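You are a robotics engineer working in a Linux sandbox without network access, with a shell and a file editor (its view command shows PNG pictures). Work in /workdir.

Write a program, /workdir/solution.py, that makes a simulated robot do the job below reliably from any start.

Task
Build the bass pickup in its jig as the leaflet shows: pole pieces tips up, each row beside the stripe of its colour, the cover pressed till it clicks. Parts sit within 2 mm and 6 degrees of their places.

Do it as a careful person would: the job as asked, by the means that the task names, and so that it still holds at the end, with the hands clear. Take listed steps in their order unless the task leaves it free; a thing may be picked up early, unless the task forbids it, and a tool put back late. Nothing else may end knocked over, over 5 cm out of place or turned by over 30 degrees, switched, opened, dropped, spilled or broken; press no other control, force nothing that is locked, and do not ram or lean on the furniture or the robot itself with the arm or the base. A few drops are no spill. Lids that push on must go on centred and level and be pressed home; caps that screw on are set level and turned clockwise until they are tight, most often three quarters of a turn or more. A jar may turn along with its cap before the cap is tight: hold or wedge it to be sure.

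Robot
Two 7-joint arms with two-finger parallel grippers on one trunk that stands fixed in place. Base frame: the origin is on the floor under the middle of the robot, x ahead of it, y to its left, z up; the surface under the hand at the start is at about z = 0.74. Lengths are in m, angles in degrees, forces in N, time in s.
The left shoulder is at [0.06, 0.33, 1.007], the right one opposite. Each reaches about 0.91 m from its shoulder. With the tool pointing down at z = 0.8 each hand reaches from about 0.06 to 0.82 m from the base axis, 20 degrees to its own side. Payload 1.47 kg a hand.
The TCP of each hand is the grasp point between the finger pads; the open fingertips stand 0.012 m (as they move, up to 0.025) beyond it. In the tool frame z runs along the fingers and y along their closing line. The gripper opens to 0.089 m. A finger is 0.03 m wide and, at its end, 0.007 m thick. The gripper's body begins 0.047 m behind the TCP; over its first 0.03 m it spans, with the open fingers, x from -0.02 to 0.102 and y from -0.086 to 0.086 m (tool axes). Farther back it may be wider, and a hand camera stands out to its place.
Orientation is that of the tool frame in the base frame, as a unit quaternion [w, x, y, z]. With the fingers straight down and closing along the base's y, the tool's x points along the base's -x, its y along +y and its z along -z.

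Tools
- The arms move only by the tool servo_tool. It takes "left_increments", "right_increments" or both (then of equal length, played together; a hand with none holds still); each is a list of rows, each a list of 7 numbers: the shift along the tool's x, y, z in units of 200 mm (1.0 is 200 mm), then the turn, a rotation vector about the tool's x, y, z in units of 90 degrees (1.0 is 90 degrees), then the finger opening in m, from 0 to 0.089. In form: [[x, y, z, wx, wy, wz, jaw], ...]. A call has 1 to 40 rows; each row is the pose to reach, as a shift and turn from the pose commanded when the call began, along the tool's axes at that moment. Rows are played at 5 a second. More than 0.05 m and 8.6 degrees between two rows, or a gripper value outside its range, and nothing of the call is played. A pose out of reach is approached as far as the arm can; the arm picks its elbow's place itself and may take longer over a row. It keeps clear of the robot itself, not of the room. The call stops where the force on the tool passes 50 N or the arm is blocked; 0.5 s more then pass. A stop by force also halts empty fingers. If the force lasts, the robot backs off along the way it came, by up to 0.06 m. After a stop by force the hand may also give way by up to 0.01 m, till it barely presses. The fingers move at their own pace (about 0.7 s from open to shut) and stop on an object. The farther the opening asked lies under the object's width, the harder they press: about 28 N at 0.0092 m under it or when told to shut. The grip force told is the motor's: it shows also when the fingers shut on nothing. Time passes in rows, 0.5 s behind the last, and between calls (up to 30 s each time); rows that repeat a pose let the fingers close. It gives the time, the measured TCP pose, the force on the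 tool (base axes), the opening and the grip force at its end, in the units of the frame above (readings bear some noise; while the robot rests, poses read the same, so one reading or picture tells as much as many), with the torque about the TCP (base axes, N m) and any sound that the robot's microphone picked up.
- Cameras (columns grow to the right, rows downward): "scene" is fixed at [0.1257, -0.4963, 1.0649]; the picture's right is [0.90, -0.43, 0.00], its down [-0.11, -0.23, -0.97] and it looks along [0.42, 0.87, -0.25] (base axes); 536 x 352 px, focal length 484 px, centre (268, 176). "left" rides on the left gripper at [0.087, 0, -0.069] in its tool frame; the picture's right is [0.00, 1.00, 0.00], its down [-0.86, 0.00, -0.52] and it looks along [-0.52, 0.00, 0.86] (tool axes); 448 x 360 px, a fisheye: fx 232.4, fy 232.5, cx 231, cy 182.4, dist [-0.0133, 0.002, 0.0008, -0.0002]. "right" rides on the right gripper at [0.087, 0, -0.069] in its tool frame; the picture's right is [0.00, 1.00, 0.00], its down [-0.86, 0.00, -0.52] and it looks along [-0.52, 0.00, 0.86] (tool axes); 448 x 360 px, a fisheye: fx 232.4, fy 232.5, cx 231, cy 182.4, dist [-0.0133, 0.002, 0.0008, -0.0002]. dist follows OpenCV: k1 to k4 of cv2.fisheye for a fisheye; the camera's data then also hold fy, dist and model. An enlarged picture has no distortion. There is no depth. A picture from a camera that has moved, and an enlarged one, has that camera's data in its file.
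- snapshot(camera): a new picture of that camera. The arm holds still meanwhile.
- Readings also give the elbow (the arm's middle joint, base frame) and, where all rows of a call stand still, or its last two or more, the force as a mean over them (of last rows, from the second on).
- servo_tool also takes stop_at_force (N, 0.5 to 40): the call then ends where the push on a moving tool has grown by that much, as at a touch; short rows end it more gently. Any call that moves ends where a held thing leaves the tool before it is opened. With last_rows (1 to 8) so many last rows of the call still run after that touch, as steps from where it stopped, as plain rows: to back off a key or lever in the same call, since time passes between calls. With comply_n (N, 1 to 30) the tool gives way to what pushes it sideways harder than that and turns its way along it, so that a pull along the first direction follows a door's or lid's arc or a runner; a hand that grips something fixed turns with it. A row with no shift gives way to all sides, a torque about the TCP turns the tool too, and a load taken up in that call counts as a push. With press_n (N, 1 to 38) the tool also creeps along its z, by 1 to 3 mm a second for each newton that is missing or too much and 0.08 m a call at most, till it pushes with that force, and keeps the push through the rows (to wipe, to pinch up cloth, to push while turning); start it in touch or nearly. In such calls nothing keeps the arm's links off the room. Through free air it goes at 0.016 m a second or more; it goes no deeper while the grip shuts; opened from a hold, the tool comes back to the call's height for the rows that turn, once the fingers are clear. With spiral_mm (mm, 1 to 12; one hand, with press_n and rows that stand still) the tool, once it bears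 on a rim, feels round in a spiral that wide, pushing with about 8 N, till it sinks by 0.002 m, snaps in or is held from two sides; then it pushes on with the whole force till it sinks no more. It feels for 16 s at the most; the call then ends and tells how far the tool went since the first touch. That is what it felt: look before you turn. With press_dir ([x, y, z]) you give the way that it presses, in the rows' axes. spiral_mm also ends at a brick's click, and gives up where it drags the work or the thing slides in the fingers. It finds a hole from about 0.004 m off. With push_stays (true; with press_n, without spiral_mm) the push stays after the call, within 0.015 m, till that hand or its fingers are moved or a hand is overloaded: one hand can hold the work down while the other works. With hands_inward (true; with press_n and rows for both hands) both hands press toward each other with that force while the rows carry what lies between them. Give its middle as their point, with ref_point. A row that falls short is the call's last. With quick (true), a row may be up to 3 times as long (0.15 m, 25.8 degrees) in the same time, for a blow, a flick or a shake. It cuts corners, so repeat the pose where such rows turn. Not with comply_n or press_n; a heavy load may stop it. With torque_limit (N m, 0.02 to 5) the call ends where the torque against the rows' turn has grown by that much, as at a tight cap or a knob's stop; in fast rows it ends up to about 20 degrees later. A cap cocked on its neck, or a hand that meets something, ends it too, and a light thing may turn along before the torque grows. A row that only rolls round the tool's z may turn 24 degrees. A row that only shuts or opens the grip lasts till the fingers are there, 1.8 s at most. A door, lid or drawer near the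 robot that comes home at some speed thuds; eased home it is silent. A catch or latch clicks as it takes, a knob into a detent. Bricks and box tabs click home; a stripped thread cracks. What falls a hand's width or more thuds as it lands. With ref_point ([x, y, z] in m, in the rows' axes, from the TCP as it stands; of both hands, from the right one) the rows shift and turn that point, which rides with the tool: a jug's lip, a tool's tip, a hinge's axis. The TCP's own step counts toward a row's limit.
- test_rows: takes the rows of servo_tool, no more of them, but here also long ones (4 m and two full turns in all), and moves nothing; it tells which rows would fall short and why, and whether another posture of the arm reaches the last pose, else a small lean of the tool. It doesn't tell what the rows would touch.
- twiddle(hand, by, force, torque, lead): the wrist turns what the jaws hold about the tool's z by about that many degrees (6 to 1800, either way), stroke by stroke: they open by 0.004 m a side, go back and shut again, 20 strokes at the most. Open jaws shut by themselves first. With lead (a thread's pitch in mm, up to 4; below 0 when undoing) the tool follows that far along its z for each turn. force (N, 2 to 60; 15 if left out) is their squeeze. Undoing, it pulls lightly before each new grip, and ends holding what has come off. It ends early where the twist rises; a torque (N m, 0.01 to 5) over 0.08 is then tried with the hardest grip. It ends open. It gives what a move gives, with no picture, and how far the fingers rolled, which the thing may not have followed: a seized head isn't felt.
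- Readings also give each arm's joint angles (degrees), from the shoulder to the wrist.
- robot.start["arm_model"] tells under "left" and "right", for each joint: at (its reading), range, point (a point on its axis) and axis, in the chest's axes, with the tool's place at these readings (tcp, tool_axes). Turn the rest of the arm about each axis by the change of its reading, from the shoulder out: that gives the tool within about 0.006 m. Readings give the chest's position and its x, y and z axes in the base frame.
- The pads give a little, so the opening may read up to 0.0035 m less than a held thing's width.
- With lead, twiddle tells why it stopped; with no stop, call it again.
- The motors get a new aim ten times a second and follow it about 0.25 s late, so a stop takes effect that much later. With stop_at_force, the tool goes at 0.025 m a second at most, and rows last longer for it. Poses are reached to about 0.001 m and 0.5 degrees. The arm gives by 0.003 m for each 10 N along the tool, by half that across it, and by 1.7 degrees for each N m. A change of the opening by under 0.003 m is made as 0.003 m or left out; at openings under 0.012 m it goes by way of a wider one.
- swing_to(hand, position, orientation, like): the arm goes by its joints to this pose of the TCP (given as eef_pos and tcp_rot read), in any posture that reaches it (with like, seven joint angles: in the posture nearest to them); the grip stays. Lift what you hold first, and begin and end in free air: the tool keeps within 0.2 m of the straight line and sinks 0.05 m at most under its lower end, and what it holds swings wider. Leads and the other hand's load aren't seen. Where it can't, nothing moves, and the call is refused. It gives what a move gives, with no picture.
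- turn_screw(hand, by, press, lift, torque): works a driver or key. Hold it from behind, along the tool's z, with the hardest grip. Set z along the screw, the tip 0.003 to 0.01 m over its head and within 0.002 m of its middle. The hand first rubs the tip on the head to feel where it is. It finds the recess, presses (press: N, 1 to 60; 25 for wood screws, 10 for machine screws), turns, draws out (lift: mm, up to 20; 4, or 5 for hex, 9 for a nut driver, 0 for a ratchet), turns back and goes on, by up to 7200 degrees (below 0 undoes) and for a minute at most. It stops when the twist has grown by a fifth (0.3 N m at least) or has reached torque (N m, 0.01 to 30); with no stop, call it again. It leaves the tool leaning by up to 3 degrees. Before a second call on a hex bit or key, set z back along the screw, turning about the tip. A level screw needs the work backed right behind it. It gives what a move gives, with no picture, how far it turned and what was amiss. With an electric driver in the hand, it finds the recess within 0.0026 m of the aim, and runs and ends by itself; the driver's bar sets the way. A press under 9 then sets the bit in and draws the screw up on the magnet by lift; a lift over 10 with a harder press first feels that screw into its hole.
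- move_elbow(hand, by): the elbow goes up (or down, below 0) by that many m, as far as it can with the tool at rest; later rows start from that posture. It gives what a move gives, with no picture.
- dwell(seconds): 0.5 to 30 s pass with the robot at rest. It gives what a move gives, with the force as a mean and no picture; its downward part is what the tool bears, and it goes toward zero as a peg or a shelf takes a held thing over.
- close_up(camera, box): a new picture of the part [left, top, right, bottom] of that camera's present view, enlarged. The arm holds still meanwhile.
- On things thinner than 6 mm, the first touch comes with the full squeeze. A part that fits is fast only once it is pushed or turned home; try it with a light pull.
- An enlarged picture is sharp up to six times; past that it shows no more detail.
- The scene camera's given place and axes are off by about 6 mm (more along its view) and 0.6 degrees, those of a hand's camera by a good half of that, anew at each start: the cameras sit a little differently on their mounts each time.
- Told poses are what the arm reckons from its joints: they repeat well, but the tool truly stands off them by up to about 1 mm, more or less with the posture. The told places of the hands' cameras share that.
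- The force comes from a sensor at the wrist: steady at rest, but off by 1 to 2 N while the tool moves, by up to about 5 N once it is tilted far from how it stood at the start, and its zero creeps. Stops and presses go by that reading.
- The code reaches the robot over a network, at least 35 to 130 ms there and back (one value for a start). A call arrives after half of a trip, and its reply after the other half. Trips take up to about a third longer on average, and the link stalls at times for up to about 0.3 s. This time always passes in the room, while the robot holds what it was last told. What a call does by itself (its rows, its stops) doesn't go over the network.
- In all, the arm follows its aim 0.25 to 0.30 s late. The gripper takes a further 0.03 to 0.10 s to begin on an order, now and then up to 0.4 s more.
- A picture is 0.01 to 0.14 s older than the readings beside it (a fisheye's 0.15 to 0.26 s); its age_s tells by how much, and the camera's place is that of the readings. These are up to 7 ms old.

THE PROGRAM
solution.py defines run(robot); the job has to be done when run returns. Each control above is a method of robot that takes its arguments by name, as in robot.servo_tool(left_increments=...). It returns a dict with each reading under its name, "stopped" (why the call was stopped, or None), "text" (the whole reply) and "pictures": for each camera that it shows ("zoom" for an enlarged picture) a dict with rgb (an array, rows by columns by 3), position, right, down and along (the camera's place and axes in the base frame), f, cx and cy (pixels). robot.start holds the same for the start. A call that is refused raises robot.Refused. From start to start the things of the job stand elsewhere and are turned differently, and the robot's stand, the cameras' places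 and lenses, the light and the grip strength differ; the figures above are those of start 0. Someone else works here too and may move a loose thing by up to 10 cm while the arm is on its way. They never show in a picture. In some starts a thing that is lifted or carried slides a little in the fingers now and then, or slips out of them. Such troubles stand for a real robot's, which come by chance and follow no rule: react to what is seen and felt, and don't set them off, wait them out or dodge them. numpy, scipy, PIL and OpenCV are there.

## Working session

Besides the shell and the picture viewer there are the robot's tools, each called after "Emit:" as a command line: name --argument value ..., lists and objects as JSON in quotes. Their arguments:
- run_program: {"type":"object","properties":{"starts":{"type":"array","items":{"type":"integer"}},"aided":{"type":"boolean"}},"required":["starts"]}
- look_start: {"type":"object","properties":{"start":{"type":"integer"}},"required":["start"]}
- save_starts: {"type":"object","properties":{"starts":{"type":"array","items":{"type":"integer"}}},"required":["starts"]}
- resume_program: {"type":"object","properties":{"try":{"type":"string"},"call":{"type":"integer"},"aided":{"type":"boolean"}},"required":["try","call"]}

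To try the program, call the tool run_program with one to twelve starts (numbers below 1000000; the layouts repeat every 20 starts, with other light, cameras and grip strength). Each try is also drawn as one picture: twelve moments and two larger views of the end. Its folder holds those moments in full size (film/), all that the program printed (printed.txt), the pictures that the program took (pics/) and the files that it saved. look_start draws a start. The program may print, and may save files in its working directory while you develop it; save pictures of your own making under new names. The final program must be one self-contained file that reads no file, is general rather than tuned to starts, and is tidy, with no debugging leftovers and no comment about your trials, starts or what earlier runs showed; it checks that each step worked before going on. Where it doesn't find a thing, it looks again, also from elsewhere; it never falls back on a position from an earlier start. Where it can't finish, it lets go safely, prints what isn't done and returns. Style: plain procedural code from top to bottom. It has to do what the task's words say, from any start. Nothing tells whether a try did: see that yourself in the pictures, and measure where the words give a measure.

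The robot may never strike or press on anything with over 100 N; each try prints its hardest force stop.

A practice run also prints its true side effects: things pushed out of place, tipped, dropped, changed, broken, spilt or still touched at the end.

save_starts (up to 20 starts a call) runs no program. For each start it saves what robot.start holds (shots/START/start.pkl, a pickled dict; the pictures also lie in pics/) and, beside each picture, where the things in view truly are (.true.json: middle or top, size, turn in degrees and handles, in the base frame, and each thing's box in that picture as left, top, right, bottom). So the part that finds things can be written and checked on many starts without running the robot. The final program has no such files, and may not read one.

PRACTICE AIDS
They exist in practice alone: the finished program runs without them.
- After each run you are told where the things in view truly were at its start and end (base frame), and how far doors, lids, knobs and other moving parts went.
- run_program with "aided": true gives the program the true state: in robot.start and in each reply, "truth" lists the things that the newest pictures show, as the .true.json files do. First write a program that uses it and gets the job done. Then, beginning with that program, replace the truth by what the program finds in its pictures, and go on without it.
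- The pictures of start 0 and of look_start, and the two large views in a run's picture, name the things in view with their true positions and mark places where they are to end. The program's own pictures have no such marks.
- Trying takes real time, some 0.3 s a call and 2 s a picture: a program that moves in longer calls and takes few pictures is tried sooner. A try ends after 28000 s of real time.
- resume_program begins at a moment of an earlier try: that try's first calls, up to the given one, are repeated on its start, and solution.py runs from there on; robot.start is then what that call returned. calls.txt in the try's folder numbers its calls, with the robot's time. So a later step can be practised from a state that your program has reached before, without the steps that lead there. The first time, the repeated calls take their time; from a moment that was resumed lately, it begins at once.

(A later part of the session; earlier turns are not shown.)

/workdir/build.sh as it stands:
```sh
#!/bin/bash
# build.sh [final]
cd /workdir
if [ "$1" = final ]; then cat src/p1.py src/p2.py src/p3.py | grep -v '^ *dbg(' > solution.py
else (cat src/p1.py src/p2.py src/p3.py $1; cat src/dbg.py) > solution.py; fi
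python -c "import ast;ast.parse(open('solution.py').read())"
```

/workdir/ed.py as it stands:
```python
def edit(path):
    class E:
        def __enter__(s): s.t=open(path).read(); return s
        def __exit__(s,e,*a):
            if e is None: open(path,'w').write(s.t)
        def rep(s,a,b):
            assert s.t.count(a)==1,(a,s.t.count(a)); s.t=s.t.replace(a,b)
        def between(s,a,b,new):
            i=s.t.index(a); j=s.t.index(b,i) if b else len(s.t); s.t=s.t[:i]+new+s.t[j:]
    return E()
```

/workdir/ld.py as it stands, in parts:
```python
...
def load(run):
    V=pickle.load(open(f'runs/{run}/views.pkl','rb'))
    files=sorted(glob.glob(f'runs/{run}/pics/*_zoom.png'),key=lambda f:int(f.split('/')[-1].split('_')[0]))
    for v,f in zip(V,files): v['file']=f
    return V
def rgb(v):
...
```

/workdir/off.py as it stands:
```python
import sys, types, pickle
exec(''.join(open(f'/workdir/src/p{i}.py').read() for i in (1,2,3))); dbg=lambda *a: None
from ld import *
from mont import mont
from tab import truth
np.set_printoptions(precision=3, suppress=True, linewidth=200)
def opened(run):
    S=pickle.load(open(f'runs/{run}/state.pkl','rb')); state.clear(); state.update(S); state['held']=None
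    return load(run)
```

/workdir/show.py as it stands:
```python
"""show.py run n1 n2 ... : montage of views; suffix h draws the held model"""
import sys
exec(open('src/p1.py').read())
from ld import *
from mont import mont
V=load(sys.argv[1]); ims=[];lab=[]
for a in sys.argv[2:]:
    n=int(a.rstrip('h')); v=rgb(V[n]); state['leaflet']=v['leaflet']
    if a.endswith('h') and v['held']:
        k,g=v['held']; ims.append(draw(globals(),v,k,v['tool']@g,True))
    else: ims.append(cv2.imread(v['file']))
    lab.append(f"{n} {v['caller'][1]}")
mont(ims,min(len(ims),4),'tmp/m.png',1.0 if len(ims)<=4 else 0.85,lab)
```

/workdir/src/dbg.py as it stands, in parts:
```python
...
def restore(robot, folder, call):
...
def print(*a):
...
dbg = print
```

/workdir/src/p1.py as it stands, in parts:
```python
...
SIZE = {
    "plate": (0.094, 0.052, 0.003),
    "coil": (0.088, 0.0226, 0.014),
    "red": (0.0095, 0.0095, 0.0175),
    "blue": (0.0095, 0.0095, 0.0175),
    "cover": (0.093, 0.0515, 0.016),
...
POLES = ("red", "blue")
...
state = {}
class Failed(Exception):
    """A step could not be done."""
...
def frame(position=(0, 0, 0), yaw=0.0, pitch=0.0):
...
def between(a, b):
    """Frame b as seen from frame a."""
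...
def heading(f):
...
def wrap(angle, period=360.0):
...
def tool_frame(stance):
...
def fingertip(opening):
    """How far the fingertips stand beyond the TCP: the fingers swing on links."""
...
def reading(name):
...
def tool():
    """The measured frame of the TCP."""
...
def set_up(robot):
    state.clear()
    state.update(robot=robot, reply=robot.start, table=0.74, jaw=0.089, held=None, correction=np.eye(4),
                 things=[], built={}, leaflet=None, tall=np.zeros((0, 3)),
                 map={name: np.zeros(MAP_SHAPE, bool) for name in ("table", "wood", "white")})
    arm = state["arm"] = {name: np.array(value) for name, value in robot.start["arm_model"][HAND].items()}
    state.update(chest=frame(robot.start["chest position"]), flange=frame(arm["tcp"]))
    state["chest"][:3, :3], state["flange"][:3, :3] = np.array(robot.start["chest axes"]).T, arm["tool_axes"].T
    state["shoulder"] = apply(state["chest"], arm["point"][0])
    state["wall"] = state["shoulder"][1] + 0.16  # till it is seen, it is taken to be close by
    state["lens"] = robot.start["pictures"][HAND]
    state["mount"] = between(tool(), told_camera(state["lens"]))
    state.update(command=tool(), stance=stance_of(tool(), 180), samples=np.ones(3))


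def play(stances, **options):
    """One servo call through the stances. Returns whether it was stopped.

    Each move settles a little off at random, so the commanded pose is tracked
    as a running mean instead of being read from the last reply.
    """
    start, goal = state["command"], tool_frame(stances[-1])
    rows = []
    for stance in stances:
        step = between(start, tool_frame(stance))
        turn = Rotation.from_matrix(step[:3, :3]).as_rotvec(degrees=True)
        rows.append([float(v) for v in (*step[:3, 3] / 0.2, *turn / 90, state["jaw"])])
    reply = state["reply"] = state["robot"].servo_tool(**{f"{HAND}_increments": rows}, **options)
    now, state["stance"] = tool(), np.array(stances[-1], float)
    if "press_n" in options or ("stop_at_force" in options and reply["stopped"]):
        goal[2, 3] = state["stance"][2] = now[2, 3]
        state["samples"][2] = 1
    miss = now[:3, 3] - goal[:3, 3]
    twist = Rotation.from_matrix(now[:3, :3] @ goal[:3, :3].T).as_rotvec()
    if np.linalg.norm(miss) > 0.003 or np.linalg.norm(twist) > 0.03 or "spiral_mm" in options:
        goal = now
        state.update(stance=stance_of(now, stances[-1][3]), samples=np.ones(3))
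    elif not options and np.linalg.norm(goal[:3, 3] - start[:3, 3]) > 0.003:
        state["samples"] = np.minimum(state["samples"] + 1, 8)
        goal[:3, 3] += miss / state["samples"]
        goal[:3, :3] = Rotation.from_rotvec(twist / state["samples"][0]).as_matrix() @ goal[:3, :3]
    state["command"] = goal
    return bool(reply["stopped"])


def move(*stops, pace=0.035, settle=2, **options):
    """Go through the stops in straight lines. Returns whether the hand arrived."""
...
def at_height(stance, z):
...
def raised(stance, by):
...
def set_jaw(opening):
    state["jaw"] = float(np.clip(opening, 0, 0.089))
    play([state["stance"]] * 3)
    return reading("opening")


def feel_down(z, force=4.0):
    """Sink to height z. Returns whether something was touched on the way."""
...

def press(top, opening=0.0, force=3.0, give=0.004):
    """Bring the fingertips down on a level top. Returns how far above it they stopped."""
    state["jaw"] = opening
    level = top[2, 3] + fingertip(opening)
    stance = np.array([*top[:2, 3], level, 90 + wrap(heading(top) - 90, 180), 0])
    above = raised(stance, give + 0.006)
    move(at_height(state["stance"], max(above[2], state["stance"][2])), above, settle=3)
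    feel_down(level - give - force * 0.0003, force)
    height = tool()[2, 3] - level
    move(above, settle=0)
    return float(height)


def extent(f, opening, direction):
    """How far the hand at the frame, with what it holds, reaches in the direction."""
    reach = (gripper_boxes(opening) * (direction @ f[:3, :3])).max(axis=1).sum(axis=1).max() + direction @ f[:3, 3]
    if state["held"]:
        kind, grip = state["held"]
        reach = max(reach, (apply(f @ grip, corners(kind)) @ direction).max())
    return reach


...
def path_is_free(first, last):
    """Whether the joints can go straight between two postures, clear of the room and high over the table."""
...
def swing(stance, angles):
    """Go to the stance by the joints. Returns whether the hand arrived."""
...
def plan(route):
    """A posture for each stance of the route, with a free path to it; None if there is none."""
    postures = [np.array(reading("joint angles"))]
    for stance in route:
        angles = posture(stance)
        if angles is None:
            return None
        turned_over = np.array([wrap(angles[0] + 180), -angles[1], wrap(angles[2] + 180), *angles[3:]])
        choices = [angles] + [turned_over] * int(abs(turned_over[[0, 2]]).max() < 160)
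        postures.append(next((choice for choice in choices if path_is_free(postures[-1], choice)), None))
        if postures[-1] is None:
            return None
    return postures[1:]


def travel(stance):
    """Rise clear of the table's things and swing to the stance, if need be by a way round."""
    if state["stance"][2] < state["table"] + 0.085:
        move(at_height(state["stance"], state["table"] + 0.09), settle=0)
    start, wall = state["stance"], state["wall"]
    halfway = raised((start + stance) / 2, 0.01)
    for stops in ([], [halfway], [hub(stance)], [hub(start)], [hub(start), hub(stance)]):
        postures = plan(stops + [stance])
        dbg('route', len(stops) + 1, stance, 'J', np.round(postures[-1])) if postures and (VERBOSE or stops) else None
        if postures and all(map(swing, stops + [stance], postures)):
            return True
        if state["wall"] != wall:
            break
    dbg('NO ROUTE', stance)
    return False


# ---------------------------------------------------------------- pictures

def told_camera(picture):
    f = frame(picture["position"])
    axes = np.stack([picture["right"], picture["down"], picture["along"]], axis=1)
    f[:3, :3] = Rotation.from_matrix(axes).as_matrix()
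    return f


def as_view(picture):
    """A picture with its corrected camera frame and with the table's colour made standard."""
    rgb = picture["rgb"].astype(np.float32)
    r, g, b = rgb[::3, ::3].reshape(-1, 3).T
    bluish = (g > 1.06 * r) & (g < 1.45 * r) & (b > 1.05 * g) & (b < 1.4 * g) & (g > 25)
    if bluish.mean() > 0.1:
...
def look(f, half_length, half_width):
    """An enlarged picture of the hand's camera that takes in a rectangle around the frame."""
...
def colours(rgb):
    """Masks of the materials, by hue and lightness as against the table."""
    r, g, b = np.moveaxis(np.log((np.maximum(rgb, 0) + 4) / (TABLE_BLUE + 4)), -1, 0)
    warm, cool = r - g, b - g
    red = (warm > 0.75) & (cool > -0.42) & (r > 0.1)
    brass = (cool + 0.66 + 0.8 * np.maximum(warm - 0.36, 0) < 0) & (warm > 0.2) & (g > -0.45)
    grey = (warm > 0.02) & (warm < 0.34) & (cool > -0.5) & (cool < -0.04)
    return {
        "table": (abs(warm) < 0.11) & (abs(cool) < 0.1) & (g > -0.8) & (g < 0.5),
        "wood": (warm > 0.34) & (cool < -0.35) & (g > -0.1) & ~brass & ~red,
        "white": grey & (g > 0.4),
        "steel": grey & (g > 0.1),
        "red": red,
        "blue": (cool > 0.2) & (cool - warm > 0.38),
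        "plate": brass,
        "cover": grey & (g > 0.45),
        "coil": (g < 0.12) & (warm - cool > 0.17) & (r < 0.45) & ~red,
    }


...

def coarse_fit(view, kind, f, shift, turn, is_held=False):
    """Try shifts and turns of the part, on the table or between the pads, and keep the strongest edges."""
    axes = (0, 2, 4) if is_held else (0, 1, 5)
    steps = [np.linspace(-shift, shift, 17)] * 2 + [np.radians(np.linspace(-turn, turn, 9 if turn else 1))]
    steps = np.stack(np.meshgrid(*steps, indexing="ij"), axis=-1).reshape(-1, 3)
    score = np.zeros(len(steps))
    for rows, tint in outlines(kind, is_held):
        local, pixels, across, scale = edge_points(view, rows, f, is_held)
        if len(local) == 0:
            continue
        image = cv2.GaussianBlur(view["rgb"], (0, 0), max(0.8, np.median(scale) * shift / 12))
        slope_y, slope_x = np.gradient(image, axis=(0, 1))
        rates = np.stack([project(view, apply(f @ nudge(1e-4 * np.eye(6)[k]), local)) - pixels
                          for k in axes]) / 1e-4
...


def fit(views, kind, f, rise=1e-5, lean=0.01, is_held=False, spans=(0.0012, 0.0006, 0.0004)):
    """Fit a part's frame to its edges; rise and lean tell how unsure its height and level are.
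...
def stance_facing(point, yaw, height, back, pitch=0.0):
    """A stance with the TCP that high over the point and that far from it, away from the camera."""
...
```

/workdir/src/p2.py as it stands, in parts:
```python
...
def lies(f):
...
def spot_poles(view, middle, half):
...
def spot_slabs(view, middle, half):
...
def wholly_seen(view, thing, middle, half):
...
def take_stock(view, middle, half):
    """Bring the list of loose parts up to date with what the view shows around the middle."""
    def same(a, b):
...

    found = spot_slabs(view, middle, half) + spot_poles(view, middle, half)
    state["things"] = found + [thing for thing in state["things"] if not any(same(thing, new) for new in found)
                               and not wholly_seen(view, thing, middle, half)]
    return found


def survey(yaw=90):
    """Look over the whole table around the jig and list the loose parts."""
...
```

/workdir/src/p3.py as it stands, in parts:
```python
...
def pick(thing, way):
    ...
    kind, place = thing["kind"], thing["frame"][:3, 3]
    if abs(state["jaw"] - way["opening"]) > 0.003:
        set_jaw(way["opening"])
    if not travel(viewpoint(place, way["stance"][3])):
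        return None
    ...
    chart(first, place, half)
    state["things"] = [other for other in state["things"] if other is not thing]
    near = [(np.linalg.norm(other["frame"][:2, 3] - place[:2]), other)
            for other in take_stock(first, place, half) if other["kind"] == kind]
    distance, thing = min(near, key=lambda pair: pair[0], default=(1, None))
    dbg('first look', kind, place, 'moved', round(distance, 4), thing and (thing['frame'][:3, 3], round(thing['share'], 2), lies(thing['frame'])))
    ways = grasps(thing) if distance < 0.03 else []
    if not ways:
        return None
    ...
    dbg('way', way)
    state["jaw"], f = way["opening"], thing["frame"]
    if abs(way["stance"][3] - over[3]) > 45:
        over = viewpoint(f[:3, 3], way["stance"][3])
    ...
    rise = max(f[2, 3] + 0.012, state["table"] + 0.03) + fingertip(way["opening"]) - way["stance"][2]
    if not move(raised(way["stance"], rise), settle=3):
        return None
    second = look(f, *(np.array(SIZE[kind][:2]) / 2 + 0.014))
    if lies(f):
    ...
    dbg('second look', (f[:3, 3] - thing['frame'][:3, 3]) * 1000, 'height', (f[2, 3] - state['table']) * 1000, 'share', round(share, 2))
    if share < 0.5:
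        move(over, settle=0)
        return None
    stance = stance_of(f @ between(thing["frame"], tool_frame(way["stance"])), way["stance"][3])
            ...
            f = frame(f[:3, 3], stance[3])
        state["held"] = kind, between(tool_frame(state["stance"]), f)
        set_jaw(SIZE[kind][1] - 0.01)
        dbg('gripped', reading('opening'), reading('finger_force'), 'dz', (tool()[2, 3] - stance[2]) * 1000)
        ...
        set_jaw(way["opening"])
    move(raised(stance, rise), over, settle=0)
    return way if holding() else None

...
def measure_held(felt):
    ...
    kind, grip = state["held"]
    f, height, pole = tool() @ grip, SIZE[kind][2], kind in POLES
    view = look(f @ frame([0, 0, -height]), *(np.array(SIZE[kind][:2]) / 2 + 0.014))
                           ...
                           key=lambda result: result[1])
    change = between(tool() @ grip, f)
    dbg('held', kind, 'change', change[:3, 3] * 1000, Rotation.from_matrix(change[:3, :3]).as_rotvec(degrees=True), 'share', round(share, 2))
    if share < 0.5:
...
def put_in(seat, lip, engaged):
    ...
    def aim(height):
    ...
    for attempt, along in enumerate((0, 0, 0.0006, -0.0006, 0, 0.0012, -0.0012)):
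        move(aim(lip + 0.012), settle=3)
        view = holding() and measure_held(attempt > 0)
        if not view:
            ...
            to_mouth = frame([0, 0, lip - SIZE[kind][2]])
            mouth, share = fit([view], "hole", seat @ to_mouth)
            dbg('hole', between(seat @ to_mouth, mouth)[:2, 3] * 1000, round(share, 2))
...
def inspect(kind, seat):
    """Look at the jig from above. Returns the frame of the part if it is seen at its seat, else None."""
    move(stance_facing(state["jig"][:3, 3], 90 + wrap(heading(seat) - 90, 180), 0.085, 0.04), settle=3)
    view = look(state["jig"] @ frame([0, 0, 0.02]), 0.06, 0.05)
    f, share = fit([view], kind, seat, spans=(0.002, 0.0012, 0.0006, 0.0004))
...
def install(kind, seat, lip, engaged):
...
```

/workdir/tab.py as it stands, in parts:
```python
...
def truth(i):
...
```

```bash
cd /workdir && cp -r src src_bak2 && cat > t_pole2.py <<'EOF'
import sys
exec(open('src/p1.py').read())
from ld import *
np.set_printoptions(precision=2, suppress=True, linewidth=200)
state['leaflet']=None; state['held']=None
for run in sys.argv[1:]:
    V=load(run); side=[]
    for n,v in enumerate(V):
        if not v['held'] or v['caller'][1]!='measure_held': continue
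        v=rgb(v); k,g=v["held"]; g=g.copy()
        if k not in POLES:
            f,s=fit([v],k,v['tool']@g,rise=0.0005,is_held=True,spans=(0.002,0.0012,0.0006,0.0004))
            print(n,k,between(v['tool'],f)[:3,3]*1000,round(s,2)); side.append(between(v['tool'],f)[1,3]); continue
        y=np.mean(side[-3:])
        up=frame((v['tool']@g)[:3,3],heading(v['tool']@g)); g=between(v['tool'],up); g0=g[:3,3].copy(); g[1,3]=y
        f0=v['tool']@g
        f,s=fit([v],k,f0,rise=0.0005,lean=2,is_held=True,spans=(0.0008,0.0005,0.0003))
        c=coarse_fit(v,k,f0,0.003,4,True)
        f2,s2=fit([v],k,c,rise=0.003,lean=3,is_held=True,spans=(0.0008,0.0005,0.0003))
        r=lambda f:Rotation.from_matrix(between(f0,f)[:3,:3]).as_rotvec(degrees=True)[:2]
        print(n,k,g0*1000,'|',between(v['tool'],f)[:3,3]*1000,r(f),round(s,2),'| coarse',between(v['tool'],f2)[:3,3]*1000,r(f2),round(s2,2))
        if s>0.8: side.append(between(v['tool'],f)[1,3])
EOF
python t_pole2.py 020_start0 019_start3 020_start2
```

```text
17 plate [-0.58 -1.26 16.56] 0.96
21 coil [-0.13 -1.06 21.16] 0.99
36 coil [ 0.62 -1.28 21.04] 0.87
40 red [-0.   -0.   17.84] | [-0.54 -1.21 17.88] [-0.58  0.15] 0.94 | coarse [-1.36 -1.23 18.7 ] [-0.59  0.59] 0.96
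41 red [-0.17  0.08 18.01] | [-1.12 -0.94 18.18] [-0.61 -2.8 ] 0.95 | coarse [-0.91 -0.94 17.98] [-0.62 -3.09] 0.95
45 red [-0.   -0.   17.84] | [-0.72 -1.15 17.91] [0.77 0.11] 0.9 | coarse [-2.12 -1.16 19.32] [1.26 0.59] 0.97
49 red [-0.   -0.   17.84] | [-0.31 -0.81 17.84] [0.13 0.28] 0.94 | coarse [-0.49 -0.81 18.01] [0.12 0.42] 0.94
53 red [ 0.   -0.   17.84] | [-0.4  -0.88 17.86] [-0.24  0.24] 0.96 | coarse [-1.08 -0.88 18.54] [-0.25  0.63] 0.96
57 blue [ 0.    0.   17.84] | [ 0.29 -0.85 17.86] [-0.06 -0.93] 0.39 | coarse [-1.74 -1.01 18.49] [-0.13  0.49] 0.92
58 blue [ 0.52  0.01 18.27] | [ 0.18 -0.87 18.28] [0.12 0.09] 0.3 | coarse [-1.55 -1.02 18.22] [-0.05 -3.57] 1.0
62 blue [ 0.   -0.   17.84] | [-0.19 -1.23 17.79] [ 0.62 -0.05] 0.93 | coarse [ 0.62 -1.21 16.95] [ 0.61 -0.49] 0.93
63 blue [ 0.82 -0.39 18.65] | [ 1.13 -0.79 18.63] [-0.22 -0.59] 0.31 | coarse [-0.96 -0.95 19.16] [ 0.41 -2.28] 0.96
64 blue [-2.19 -0.84 17.5 ] | [-2.37 -1.29 17.51] [ 0.12 -0.01] 0.21 | coarse [-1.24 -1.31 19.23] [ 0.33 -2.34] 0.95
68 blue [ 0.   -0.   17.84] | [-0.39 -1.22 17.83] [0.75 0.11] 0.99 | coarse [-0.4  -1.23 17.84] [0.79 0.12] 0.99
69 blue [ 2.12 -0.29 14.77] | [ 2.5  -1.13 14.88] [ 0.74 -3.5 ] 0.78 | coarse [-0.17 -1.18 17.86] [ 0.78 -2.15] 0.89
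89 blue [ 0.   -0.   17.84] | [-0.13 -1.23 17.9 ] [0.49 0.06] 0.99 | coarse [-0.79 -1.24 18.56] [0.56 0.4 ] 1.0
17 plate [-0.27 -0.95 16.61] 0.96
21 coil [ 0.12 -0.27 21.35] 0.99
25 coil [-0.72 -0.07 20.88] 0.86
29 red [-0.    0.   17.84] | [-0.03 -0.33 17.9 ] [-0.65 -0.05] 0.91 | coarse [-0.66 -0.35 18.54] [-0.64  0.28] 0.91
33 red [-0.   -0.   17.84] | [ 0.38 -0.24 17.91] [-0.92 -0.36] 0.9 | coarse [ 3.41 -0.2  20.22] [ 0.68 -0.58] 0.65
37 red [ 0.   -0.   17.84] | [-0.44 -0.53 17.85] [-0.9  -0.11] 0.92 | coarse [ 2.24 -0.43 20.91] [0.91 2.96] 0.63
44 red [-0.   -0.   17.84] | [-0.26 -0.72 17.88] [-0.05 -1.36] 0.34 | coarse [-0.74  0.09 17.68] [-1.88 -0.14] 0.93
45 red [-0.88 -0.03 18.59] | [-1.28 -0.64 18.66] [ 0.31 -2.22] 0.41 | coarse [-0.93 -0.08 17.63] [-1.88 -0.07] 0.93
49 blue [ 0.    0.   17.84] | [-0.03 -0.13 17.88] [-0.91  0.08] 0.91 | coarse [-0.51 -0.13 18.36] [-0.97  0.35] 0.91
52 blue [-0.   -0.   17.84] | [-0.62 -0.53 17.88] [-0.62 -0.18] 0.92 | coarse [-1.25 -0.54 18.5 ] [-0.68  0.19] 0.92
55 blue [ 0.   -0.   17.84] | [ 0.02 -0.58 17.87] [-0.78 -0.04] 0.94 | coarse [-0.67 -0.58 18.55] [-0.83  0.35] 0.94
56 blue [ 0.02 -0.58 17.62] | [ 0.59 -0.18 17.69] [-0.73 -0.26] 0.92 | coarse [ 0.05 -0.18 18.23] [-0.78 -0.  ] 0.92
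59 blue [-0.   -0.   17.84] | [-0.03 -0.12 17.86] [-1.13 -0.02] 0.92 | coarse [-0.27 -0.12 18.1 ] [-1.19  0.12] 0.92
60 blue [-0.05  0.41 17.62] | [ 0.19 -0.11 17.65] [-0.84 -0.02] 0.92 | coarse [ 0.2  -0.11 17.65] [-0.87 -0.05] 0.92
17 plate [ 0.2  -0.38 16.29] 0.93
21 coil [-0.33 -0.22 21.  ] 1.0
```

```bash
cd /workdir && cat > e1.py <<'EOF'
from ed import edit
with edit('src/p1.py') as e:
    e.rep('''things=[], built={}, leaflet=None, tall=np.zeros((0, 3)),''','''things=[], built={}, leaflet=None, tall=np.zeros((0, 3)), pad_middle=0.0, clicked=False,''')
    e.rep('''    now, state["stance"] = tool(), np.array(stances[-1], float)
''','''    now, state["stance"] = tool(), np.array(stances[-1], float)
    state["clicked"] |= "click" in reply["text"].lower()
    state["wall"] -= 0.008 * ("blocked" in str(reply["stopped"]))
''')
    e.rep('''    state["jaw"] = float(np.clip(opening, 0, 0.089))
    play([state["stance"]] * 3)
    return reading("opening")
''','''    opening = float(np.clip(opening, 0, 0.089))
    if abs(opening - state["jaw"]) > 0.001:
        state["jaw"] = opening
        play([state["stance"]] * 2)
''')
    e.between('def press(top','def extent(','')
    e.rep('''        postures.append(next((choice for choice in choices if path_is_free(postures[-1], choice)), None))
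''','''        choices.sort(key=lambda choice: abs(choice - postures[-1]).max())
        postures.append(next((choice for choice in choices if path_is_free(postures[-1], choice)), None))
''')
    e.rep('''def travel(stance):
    """Rise clear of the table's things and swing to the stance, if need be by a way round."""
    if state["stance"][2] < state["table"] + 0.085:
        move(at_height(state["stance"], state["table"] + 0.09), settle=0)
''','''def shift(stance):
    """A short way through free air; by the joints if it can be, as that keeps the elbow off the wall."""
    postures = np.linalg.norm(stance[:3] - state["stance"][:3]) > 0.02 and plan([stance])
    return swing(stance, postures[0]) if postures else move(stance)


def travel(stance):
    """Rise clear of the table's things and swing to the stance, if need be by a way round."""
    if state["stance"][2] < state["table"] + 0.08:
        shift(at_height(state["stance"], state["table"] + 0.09))
''')
    e.rep('''    dbg('NO ROUTE', stance)
    return False
''','''    dbg('NO ROUTE', stance)
    return False


def press(top, opening=0.0, force=3.0, give=0.004):
    """Bring the fingertips down on a level top. Returns how far above it they stopped."""
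    level = top[2, 3] + fingertip(opening)
    above = np.array([*top[:2, 3], level + give + 0.006, 90 + wrap(heading(top) - 90, 180), 0])
    if state["stance"][2] < above[2] - 0.002:
        move(at_height(state["stance"], above[2]), settle=0)
    set_jaw(opening)
    if not shift(above):
        raise Failed("the hand could not get over the jig")
    feel_down(level - give - force * 0.0003, force)
    height = tool()[2, 3] - level
    move(above, settle=0)
    return float(height)
''')
    e.rep('''"cover": grey & (g > 0.45),
''','''"cover": grey & (g > 0.1),
''')
    e.rep('''def coarse_fit(view, kind, f, shift, turn, is_held=False):
    """Try shifts and turns of the part, on the table or between the pads, and keep the strongest edges."""
    axes = (0, 2, 4) if is_held else (0, 1, 5)
    steps = [np.linspace(-shift, shift, 17)] * 2''','''def coarse_fit(view, kind, f, reach, turn, axes=(0, 1, 5), is_held=False):
    """Try shifts along two of the part's axes and turns about one, and keep the strongest edges."""
    steps = [np.linspace(-reach, reach, 17)] * 2''')
    e.rep('np.median(scale) * shift / 12','np.median(scale) * reach / 12')
with edit('src/p2.py') as e:
    e.rep('''    found = spot_slabs(view, middle, half) + spot_poles(view, middle, half)
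    state["things"] = found +''','''    found = spot_slabs(view, middle, half) + spot_poles(view, middle, half)
    for thing in state["things"]:
        if wholly_seen(view, thing, middle, half) and not lies(thing["frame"]) \\
                and not any(same(thing, new) for new in found):
            f, share = fit([view], thing["kind"], coarse_fit(view, thing["kind"], thing["frame"], 0.004, 0))
            found += [dict(thing, frame=f, share=share)] * (share > 0.7)
    state["things"] = found +''')
with edit('src/p3.py') as e:
    e.rep('''    if abs(state["jaw"] - way["opening"]) > 0.003:
        set_jaw(way["opening"])
''','''    set_jaw(way["opening"])
''')
    e.rep('''    state["things"] = [other for other in state["things"] if other is not thing]
    near = [(np.linalg.norm(other["frame"][:2, 3] - place[:2]), other)
            for other in take_stock(first, place, half) if other["kind"] == kind]
''','''    near = [(np.linalg.norm(other["frame"][:2, 3] - place[:2]), other)
            for other in take_stock(first, place, half) if other["kind"] == kind]
    state["things"] = [other for other in state["things"] if other is not thing]
''')
    e.rep('''    state["jaw"], f = way["opening"], thing["frame"]
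''','''    f = thing["frame"]
    set_jaw(way["opening"])
''')
    e.rep('''    if not move(raised(way["stance"], rise), settle=3):
        return None
''','''    if not shift(raised(way["stance"], rise)):
        return None
''')
    e.rep('''    if share < 0.5:
        move(over, settle=0)
''','''    if share < 0.5:
        shift(over)
''')
    e.rep('''        state["held"] = kind, between(tool_frame(state["stance"]), f)
''','''        grip = between(tool_frame(state["stance"]), f)
        grip[1, 3] = state["pad_middle"]
        state["held"] = kind, grip
''')
    e.rep('''    move(raised(stance, rise), over, settle=0)
''','''    move(raised(stance, rise + 0.003), settle=0)
    shift(over)
''')
    e.between('''    f, height, pole = tool() @ grip''','''    change = between(''','''    guess, height, pole = tool() @ grip, SIZE[kind][2], kind in POLES
    view = look(guess @ frame([0, 0, -height]), *(np.array(SIZE[kind][:2]) / 2 + 0.014))
    spans = (0.0008, 0.0005, 0.0003) if pole else (0.002, 0.0012, 0.0006, 0.0004)
    f, share = guess, 0.0
    for reach, turn in ((0, 0), (0.002, 0), (0.003, 4), (0.008, 16)):
        start = coarse_fit(view, kind, guess, reach, turn, (0, 2 if turn else 1, 4), True) if reach else guess
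        result = fit([view], kind, start, rise=0.003 if turn else 0.0001 if felt else 0.0004,
                     lean=3 if turn or pole else 0.01, is_held=True, spans=spans)
        if result[1] > share + 0.05:
            f, share = result
        if share > 0.8:
            state["pad_middle"] = (state["pad_middle"] + between(tool(), f)[1, 3]) / 2
            break
''')
    e.rep("dbg('held', kind, 'change'","dbg('held', kind, reach, 'change'")
    e.rep('''        move(aim(lip + 0.012), settle=3)
''','''        shift(aim(lip + 0.012))
''')
    e.rep('''fit([view], "hole", seat @ to_mouth)''','''fit([view], "hole", seat @ to_mouth, spans=(0.002, 0.001, 0.0005))''')
    e.rep('''    move(stance_facing(state["jig"][:3, 3], 90 + wrap(heading(seat) - 90, 180), 0.085, 0.04), settle=3)
''','''    shift(stance_facing(state["jig"][:3, 3], 90 + wrap(heading(seat) - 90, 180), 0.085, 0.04))
''')
EOF
python e1.py && cat > src/t5.py <<'EOF'
VERBOSE = True
def run(robot):
    restore(robot, '020_start0', 294)
    state.update(pad_middle=-0.001, clicked=False)
    built = state['built']
    dbg([(t['kind'], t['frame'][:3, 3]) for t in state['things']])
    seat = built["plate"] @ frame([0, 0, SIZE["cover"][2]])
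    install("cover", seat, 0.014, 0.0045)
    inspect("cover", seat)
    dbg('cover felt', press(seat, 0.037, force=4) * 1000, state['clicked'])
    inspect("cover", seat)
    level = seat[2, 3] + fingertip(0.037)
    shift(np.array([*seat[:2, 3], level + 0.01, 90, 0]))
    feel_down(level - 0.012, 35)
    dbg(state['reply']['text'], list(state['reply']))
    move(np.array([*seat[:2, 3], level + 0.01, 90, 0]))
    dbg('cover felt', press(seat, 0.037, force=4) * 1000, state['clicked'])
    inspect("cover", seat)
EOF
./build.sh src/t5.py; sed -n 292,298p runs/020_start0/calls.txt | cut -c1-150
```

```text
292 329.5 s servo_tool
293 331.1 s servo_tool
294 331.2 s close_up
295 332.9 s servo_tool
296 336.3 s swing_to
297 336.3 s close_up
298 340.1 s swing_to
```

Emit:
resume_program --try "020_start0" --call 294

```text
start 0: the program ran to its end; ended at 367 s after 33 calls; force stops 0; side effects: none; picture: runs/021_start0/film.png
truly, at the start (base frame, m): brass base plate middle [0.514, 0.484, 0.757], turned -110.0 degrees; pickup coil middle [0.689, 0.319, 0.747], turned -158.0 degrees; pickup coil middle [0.441, 0.296, 0.747], turned 8.0 degrees; red-tipped pole piece middle [0.436, 0.248, 0.749], turned -13.0 degrees; blue-tipped pole piece middle [0.419, 0.119, 0.749], turned 104.0 degrees; blue-tipped pole piece middle [0.556, 0.087, 0.749], turned 44.0 degrees; red-tipped pole piece middle [0.608, -0.04, 0.749], turned 18.0 degrees; blue-tipped pole piece middle [0.491, 0.195, 0.749], turned 21.0 degrees; red-tipped pole piece middle [0.655, 0.172, 0.749], turned 6.0 degrees; red-tipped pole piece middle [0.431, 0.084, 0.749], turned -140.0 degrees; blue-tipped pole piece middle [0.469, 0.004, 0.749], turned -143.0 degrees; eight-hole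 pickup cover middle [0.667, 0.084, 0.748], turned 157.0 degrees; magnet block middle [0.498, 0.1, 0.745], turned -90.0 degrees; white power plug middle [0.577, -0.086, 0.745], turned 90.0 degrees; white power lead middle [0.466, -0.11, 0.742]; white power plug middle [0.577, -0.134, 0.745], turned 90.0 degrees
truly, at the end (base frame, m): brass base plate middle [0.578, 0.27, 0.765], turned -90.0 degrees; pickup coil middle [0.566, 0.27, 0.77], turned 90.0 degrees; pickup coil middle [0.589, 0.271, 0.77], turned -90.0 degrees; red-tipped pole piece middle [0.567, 0.261, 0.772], turned -11.0 degrees; blue-tipped pole piece middle [0.59, 0.299, 0.772], turned 101.0 degrees; blue-tipped pole piece middle [0.589, 0.242, 0.772], turned 43.0 degrees; red-tipped pole piece middle [0.566, 0.299, 0.772], turned 10.0 degrees; blue-tipped pole piece middle [0.589, 0.261, 0.772], turned 19.0 degrees; red-tipped pole piece middle [0.567, 0.28, 0.772], turned 10.0 degrees; red-tipped pole piece middle [0.566, 0.242, 0.772], turned -145.0 degrees; blue-tipped pole piece middle [0.59, 0.28, 0.772], turned -146.0 degrees; eight-hole pickup cover middle [0.578, 0.27, 0.771], turned 91.0 degrees; small cork block middle [0.514, 0.484, 0.746], turned -110.0 degrees; magnet block middle [0.498, 0.1, 0.745], turned -90.0 degrees; pickup leaflet middle [0.88, 0.302, 0.873], turned -91.0 degrees; yellow patch lead middle [0.456, -0.22, 0.743]
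```

```bash
cd /workdir && grep -v "way {" runs/021_start0/log.txt | cut -c1-420 | sed 's/J \[.*F \[/F [/' | tail -52
```

```text
[340s v2 c302]     servo_tool [0.6674, 0.0837, 0.7956] stopped: None F [0.3, -0.1, -0.1] []
[341s v2 c303]     swing_to [0.6343, 0.0943, 0.8409] stopped: None F [0.5, 0.1, 0.0] []
[342s v2 c303] route 1 [ 0.578   0.2697  0.8462 90.0841 -0.0005] J [ 44.  23. -40. 114.  20.  50. -97.]
[342s v2 c304]     swing_to [0.5777, 0.2692, 0.8463] stopped: None F [0.2, -0.4, -0.5] []
[345s v2 c305]     swing_to [0.5778, 0.2704, 0.8181] stopped: None F [0.4, 0.0, -0.1] []
[346s v3 c306] held cover 0 change [ 0.2372 -0.3841 -0.3754] [-0.      0.0004 -0.4294] share 0.88
[346s v3 c307]     servo_tool [0.5779, 0.2692, 0.8086] stopped: None F [0.1, -0.2, 0.0] []
[347s v3 c308]     servo_tool [0.5775, 0.2695, 0.7944] stopped: stopped in row 6 (left hand): the force on the tool changed by as much as was asked; the commanded pose now lies on the row's line, as far along as the tool got F [0.1, -0.1, 0.2] []
[348s v3 c308] down cover 0 touched True left 1.82 xy [-0.0926  0.147 ] F [0.1, -0.1, 0.2]
[348s v3 c309]     servo_tool [0.5775, 0.2695, 0.7944] stopped: None F [0.1, -0.2, -0.2] []
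[350s v3 c310]     servo_tool [0.5768, 0.2695, 0.8187] stopped: None F [0.1, -0.1, -0.2] []
[350s v3 c311]     swing_to [0.5784, 0.3089, 0.8379] stopped: None F [0.1, 0.1, -0.1] []
[351s v4 c312] inspect cover [-1.9698 -0.1741  0.0002] 0.24 share 0.47
[351s v4 c313]     servo_tool [0.5785, 0.3094, 0.8381] stopped: None F [0.3, -0.2, -0.1] []
[353s v4 c314]     swing_to [0.5791, 0.2704, 0.8126] stopped: None F [0.5, -0.1, -0.4] []
[354s v4 c315]     servo_tool [0.5794, 0.2698, 0.8045] stopped: stopped in row 4 (left hand): the force on the tool changed by as much as was asked; the commanded pose now lies on the row's line, as far along as the tool got F [0.2, -0.1, 0.7] []
[355s v4 c316]     servo_tool [0.5788, 0.2695, 0.813] stopped: None F [0.3, -0.2, -0.4] []
[356s v4 c316] cover felt 1.5024145152054968 False
[356s v4 c317]     swing_to [0.5781, 0.3095, 0.8375] stopped: None F [0.4, -0.2, 0.0] []
[357s v5 c318] inspect cover [-2.0286 -0.8045  0.0006] 0.22 share 0.67
[357s v5 c319]     swing_to [0.5791, 0.2698, 0.8129] stopped: None F [0.5, 0.2, -0.6] []
[358s v5 c320]     servo_tool [0.5817, 0.2694, 0.8033] stopped: None F [-4.9, 0.2, 21.7] ['heard: snap']
[360s v5 c320] time: 360.5
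left_eef_pos: [0.5817, 0.2694, 0.8033]
left_tcp_rot: [0.001, 0.708, -0.706, 0.002]
left_wrist_force: [-4.9, 0.2, 21.7]
left_wrist_torque: [0.13, 0.38, -0.02]
left_opening: 0.0347
left_finger_force: 5.1
left_joint angles: [36.7, 27.3, -32.2, 114.5, 21.1, 43.7, -97.8]
left_elbow: [0.2161, 0.2479, 1.247]
right_eef_pos: [0.3596, -0.3599, 1.0599]
right_tcp_rot: [0.0, 0.381, 0.925, 0.001]
right_wrist_force: [-0.2, 0.1, -0.1]
right_wrist_torque: [-0.04, -0.03, 0.01]
right_opening: 0.0888
right_finger_force: 0.0
right_joint angles: [-0.4, -34.9, -3.9, 132.8, -2.1, 82.1, -138.5]
right_elbow: [-0.0651, -0.3331, 1.2771]
left joints allow a turn about the tool's z of: [130.0, -300.0]
chest position: [-0.0005, -0.0001, 1.0069]
chest axes: [[1.0, 0.0, 0.0005], [0.0, 1.0, 0.0002], [-0.0005, -0.0002, 1.0]]
heard: snap ['stopped', 'text', 'time', 'left_eef_pos', 'left_tcp_rot', 'left_wrist_force', 'left_wrist_torque', 'left_opening', 'left_finger_force', 'left_joint angles', 'left_elbow', 'right_eef_pos', 'right_tcp_rot', 'right_wrist_force', 'right_wrist_torque', 'right_opening', 'right_finger_force', 'right_joint angles', 'right_elbow', "left joints allow a turn about the tool's z of", 'chest position', 'chest axes', 
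[360s v5 c321]     servo_tool [0.5783, 0.2692, 0.8036] stopped: None F [2.2, -1.1, 4.1] []
[362s v5 c322]     servo_tool [0.5762, 0.2698, 0.8098] stopped: stopped in row 1 (left hand): the held thing left the tool; the commanded pose is now the measured one F [0.2, -0.3, -0.3] []
[362s v5 c323]     servo_tool [0.5789, 0.27, 0.813] stopped: None F [0.0, -0.4, -0.2] []
[364s v5 c324]     servo_tool [0.5792, 0.2702, 0.8036] stopped: stopped in row 5 (left hand): the force on the tool changed by as much as was asked; the commanded pose now lies on the row's line, as far along as the tool got F [0.2, -0.2, 0.4] []
[365s v5 c325]     servo_tool [0.5787, 0.27, 0.8125] stopped: None F [0.0, -0.4, -0.1] []
[366s v5 c325] cover felt 0.602414515205485 False
[366s v5 c326]     swing_to [0.5786, 0.3095, 0.8375] stopped: None F [0.2, 0.1, -0.6] []
[367s v6 c327] inspect cover [-1.7568 -0.5448  0.0004] 0.31 share 0.89
[367s v6 c327] real 99 views 6
```

View /workdir/runs/021_start0/film.png

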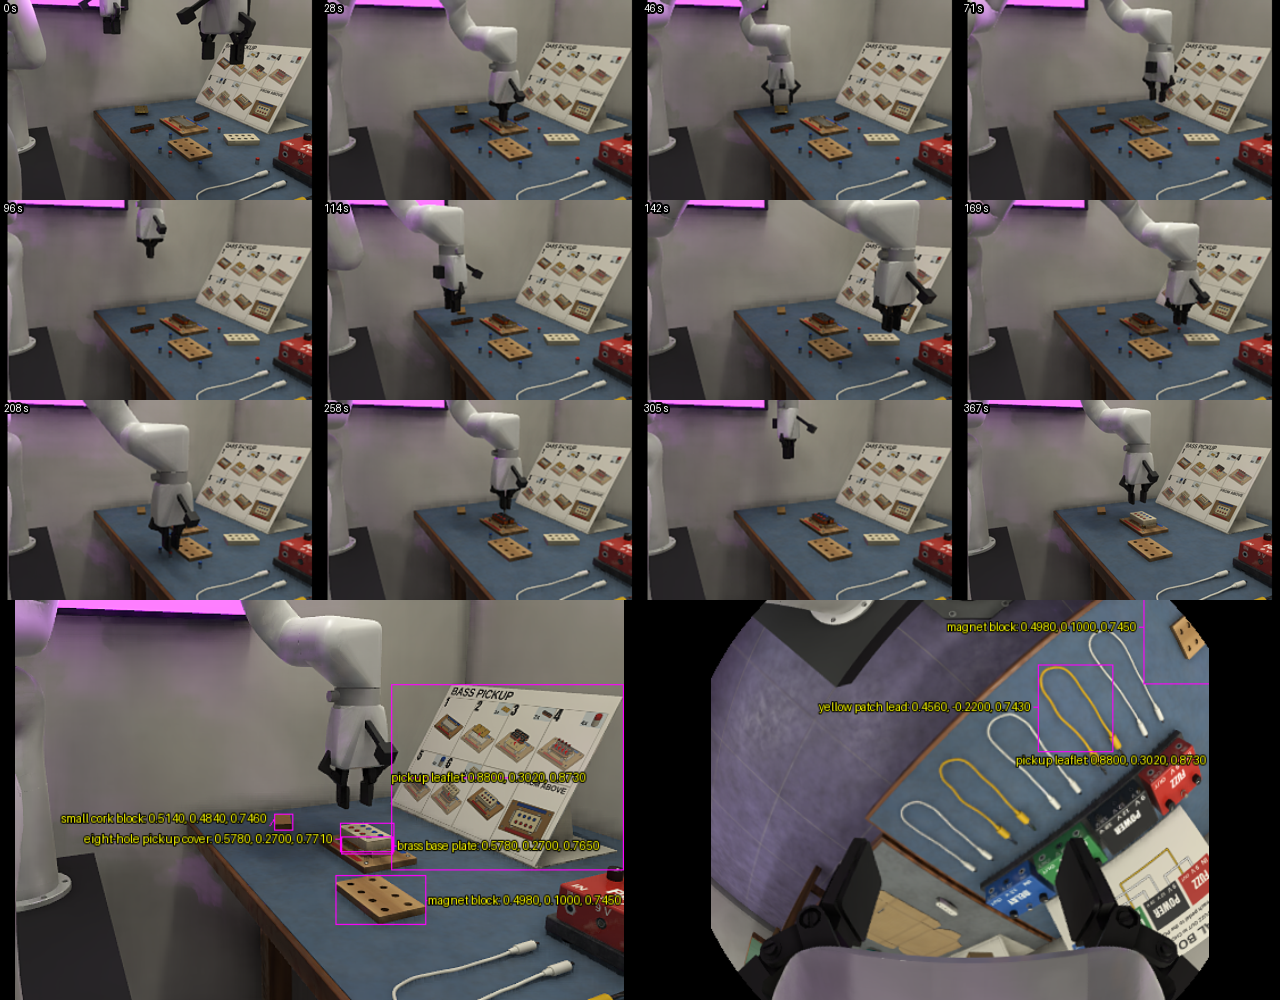

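```bash
cd /workdir && cat > t_drift.py <<'EOF'
exec(open('off.py').read())
for run in sys.argv[1:]:
    V=opened(run)
    for n,v in enumerate(V):
        if v['caller'][1]=='inspect':
            rgb(v); f,s=fit([v],'jig',state['jig'],spans=(0.003,0.0015,0.0006))
            d=between(state['jig'],f); print(run,n,d[:2,3]*1000,round(heading(d),2),round(s,2),v['tool'][:3,3])
EOF
python t_drift.py 020_start0 021_start0; python - <<'EOF'
import json
from tab import truth
for t in truth(0):
    if 'jig' in t['name'] or 'cover' in t['name']: print(t)
EOF
grep -A1 "heard: snap \[" runs/021_start0/log.txt | cut -c400-700; python show.py 021_start0 2h 3 5
```

```text
020_start0 18 [-0.053 -0.188] -0.02 1.0 [0.579 0.31  0.838]
020_start0 22 [-0.172  0.2  ] -0.02 1.0 [0.578 0.31  0.838]
020_start0 37 [0.09  0.121] -0.05 0.9 [0.58  0.31  0.838]
020_start0 42 [-0.206  0.239] -0.02 1.0 [0.579 0.31  0.837]
020_start0 46 [0.03  0.113] -0.02 1.0 [0.579 0.309 0.838]
020_start0 50 [-0.057  0.17 ] -0.01 1.0 [0.579 0.31  0.838]
020_start0 54 [-0.1    0.261] -0.03 1.0 [0.578 0.31  0.838]
020_start0 59 [-0.027  0.193] -0.04 1.0 [0.579 0.309 0.838]
020_start0 65 [-0.229  0.12 ] -0.04 1.0 [0.579 0.31  0.838]
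020_start0 70 [0.039 0.082] -0.03 1.0 [0.579 0.31  0.837]
020_start0 90 [-0.074  0.02 ] -0.03 1.0 [0.579 0.31  0.838]
021_start0 3 [0.006 0.561] -1.59 0.15 [0.578 0.309 0.838]
021_start0 4 [-0.854 -0.026] 0.07 1.0 [0.578 0.309 0.838]
021_start0 5 [-1.578 -0.619] 0.3 0.98 [0.579 0.309 0.838]
{'name': 'eight-hole pickup cover', 'centre': [0.667, 0.084, 0.748], 'size': [0.093, 0.051, 0.016], 'yaw': 157.0, 'tilt': 0, 'foot_top_z': [0.74, 0.756], 'box': [67, 205, 88, 240]}
tion', 'chest axes', 'heard', 'pictures']
```

View /workdir/tmp/m.png

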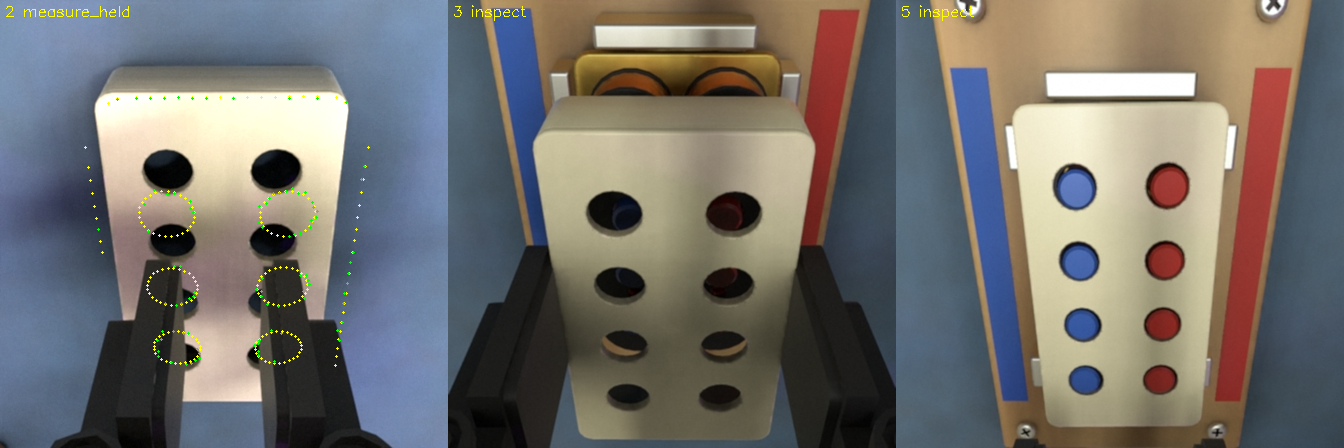

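```bash
cd /workdir && sed -i 's/    for v,f in zip(V,files): v/    files=files[len(files)-len(V):]\n    for v,f in zip(V,files): v/' ld.py && python t_drift.py 021_start0; grep -v "way {" runs/021_start0/log.txt | cut -c1-220 | sed 's/J \[.*F \[/F [/' | head -16; python - <<'EOF'
from ld import *
for v in load('021_start0'): print(v['caller'][1], v['opening'], v['call'])
EOF
ls runs/021_start0/pics | head -20
```

```text
021_start0 3 [-1.209  0.481] 0.06 1.0 [0.578 0.309 0.838]
021_start0 4 [-1.374 -0.125] 0.02 1.0 [0.578 0.309 0.838]
021_start0 5 [-1.252 -0.002] 0.01 0.8 [0.579 0.309 0.838]
[331s v0 c294] [('cover', array([0.6668, 0.0811, 0.7556]))]
[331s v0 c294] route 1 [  0.6347   0.095    0.8406 156.6101   0.    ] J [ 41.  39. -24.  86.  18.  58. -11.]
[331s v0 c295]     swing_to [0.6348, 0.0943, 0.8405] stopped: None F [0.1, -0.2, -0.1] []
[334s v1 c296] first look cover [0.6668 0.0811 0.7556] moved 0.0027 (array([0.6664, 0.0837, 0.7552]), 0.84, np.False_)
[334s v1 c297]     swing_to [0.6665, 0.0837, 0.792] stopped: None F [0.1, -0.2, -0.8] []
[335s v2 c298] stereo height -1.4611270410592598
[335s v2 c298] second look [0.346  0.0353 0.7118] height 15.561082947878724 share 0.68
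[335s v2 c299]     servo_tool [0.6666, 0.0835, 0.7855] stopped: None F [0.2, -0.2, -0.2] []
[337s v2 c300]     servo_tool [0.667, 0.0839, 0.7697] stopped: None F [0.0, -0.1, 0.0] []
[339s v2 c301]     servo_tool [0.6669, 0.0839, 0.7698] stopped: None F [0.0, -0.2, 0.2] []
[340s v2 c301] gripped 0.0515 25.1 dz 0.534460637793055
[340s v2 c302]     servo_tool [0.6674, 0.0837, 0.7956] stopped: None F [0.3, -0.1, -0.1] []
[341s v2 c303]     swing_to [0.6343, 0.0943, 0.8409] stopped: None F [0.5, 0.1, 0.0] []
[342s v2 c303] route 1 [ 0.578   0.2697  0.8462 90.0841 -0.0005] J [ 44.  23. -40. 114.  20.  50. -97.]
[342s v2 c304]     swing_to [0.5777, 0.2692, 0.8463] stopped: None F [0.2, -0.4, -0.5] []
[345s v2 c305]     swing_to [0.5778, 0.2704, 0.8181] stopped: None F [0.4, 0.0, -0.1] []
pick 0.0172 296
pick 0.0172 298
measure_held 0.0515 306
inspect 0.0587 312
inspect 0.037 318
inspect 0.037 327
332_zoom.json
332_zoom.png
334_zoom.json
334_zoom.png
336_zoom.json
336_zoom.png
345_zoom.json
345_zoom.png
351_zoom.json
351_zoom.png
357_zoom.json
357_zoom.png
367_zoom.json
367_zoom.png
```

```bash
cd /workdir && cat > src/t6.py <<'EOF'
VERBOSE = False
def run(robot):
    restore(robot, '021_start0', 326)
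    def see(tag):
        v = look(state["jig"] @ frame([0, 0, 0.02]), 0.06, 0.05)
        f, s = fit([v], 'jig', state['jig'], spans=(0.003, 0.0015, 0.0006))
        dbg(tag, between(state['jig'], f)[:2, 3] * 1000, round(s, 2), v.get('age_s'), tool()[:3, 3], v['told'][:3, 3])
    goal = stance_facing(state["jig"][:3, 3], 90, 0.085, 0.04)
    see('start')
    for d in ((0, -0.04, -0.02), (0, 0.04, 0.02), (0.05, 0, 0)):
        shift(goal + (*d, 0, 0))
        shift(goal)
        see('swing')
        see('again')
        play([goal])
        see('servo')
    seat = state['built']["plate"] @ frame([0, 0, SIZE["cover"][2]])
    set_jaw(0.06)
    down = np.array([*seat[:2, 3], seat[2, 3] - 0.007 + fingertip(0.0515), 90, 0])
    shift(raised(down, 0.02)); feel_down(down[2]); set_jaw(0.04)
    move(raised(down, 0.015))
    look(state["jig"] @ frame([0, 0, 0.02]), 0.07, 0.06)
    dbg(reading('wrist_force'))
EOF
./build.sh src/t6.py
```

```text
(no output)
```

Emit:
resume_program --try "021_start0" --call 326

```text
start 0: the program ran to its end; ended at 383 s after 25 calls; force stops 0; side effects: pu cover is still touched; picture: runs/022_start0/film.png
truly, at the start (base frame, m): brass base plate middle [0.514, 0.484, 0.757], turned -110.0 degrees; pickup coil middle [0.689, 0.319, 0.747], turned -158.0 degrees; pickup coil middle [0.441, 0.296, 0.747], turned 8.0 degrees; red-tipped pole piece middle [0.436, 0.248, 0.749], turned -13.0 degrees; blue-tipped pole piece middle [0.419, 0.119, 0.749], turned 104.0 degrees; blue-tipped pole piece middle [0.556, 0.087, 0.749], turned 44.0 degrees; red-tipped pole piece middle [0.608, -0.04, 0.749], turned 18.0 degrees; blue-tipped pole piece middle [0.491, 0.195, 0.749], turned 21.0 degrees; red-tipped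 pole piece middle [0.655, 0.172, 0.749], turned 6.0 degrees; red-tipped pole piece middle [0.431, 0.084, 0.749], turned -140.0 degrees; blue-tipped pole piece middle [0.469, 0.004, 0.749], turned -143.0 degrees; eight-hole pickup cover middle [0.667, 0.084, 0.748], turned 157.0 degrees; magnet block middle [0.498, 0.1, 0.745], turned -90.0 degrees; white power plug middle [0.577, -0.086, 0.745], turned 90.0 degrees; white power lead middle [0.466, -0.11, 0.742]; white power plug middle [0.577, -0.134, 0.745], turned 90.0 degrees
truly, at the end (base frame, m): brass base plate middle [0.579, 0.271, 0.78], turned -90.0 degrees; pickup coil middle [0.567, 0.271, 0.784], turned 90.0 degrees; pickup coil middle [0.59, 0.271, 0.784], turned -90.0 degrees; red-tipped pole piece middle [0.568, 0.261, 0.786], turned -11.0 degrees; blue-tipped pole piece middle [0.59, 0.299, 0.786], turned 101.0 degrees; blue-tipped pole piece middle [0.59, 0.243, 0.786], turned 43.0 degrees; red-tipped pole piece middle [0.567, 0.299, 0.786], turned 10.0 degrees; blue-tipped pole piece middle [0.59, 0.262, 0.786], turned 19.0 degrees; red-tipped pole piece middle [0.567, 0.28, 0.786], turned 10.0 degrees; red-tipped pole piece middle [0.567, 0.242, 0.786], turned -145.0 degrees; blue-tipped pole piece middle [0.59, 0.28, 0.786], turned -146.0 degrees; eight-hole pickup cover middle [0.578, 0.271, 0.785], turned 90.0 degrees; magnet block middle [0.498, 0.1, 0.745], turned -90.0 degrees; small cork block middle [0.514, 0.484, 0.746], turned -110.0 degrees; pickup leaflet middle [0.88, 0.302, 0.873], turned -91.0 degrees; yellow patch lead middle [0.456, -0.22, 0.743]
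```

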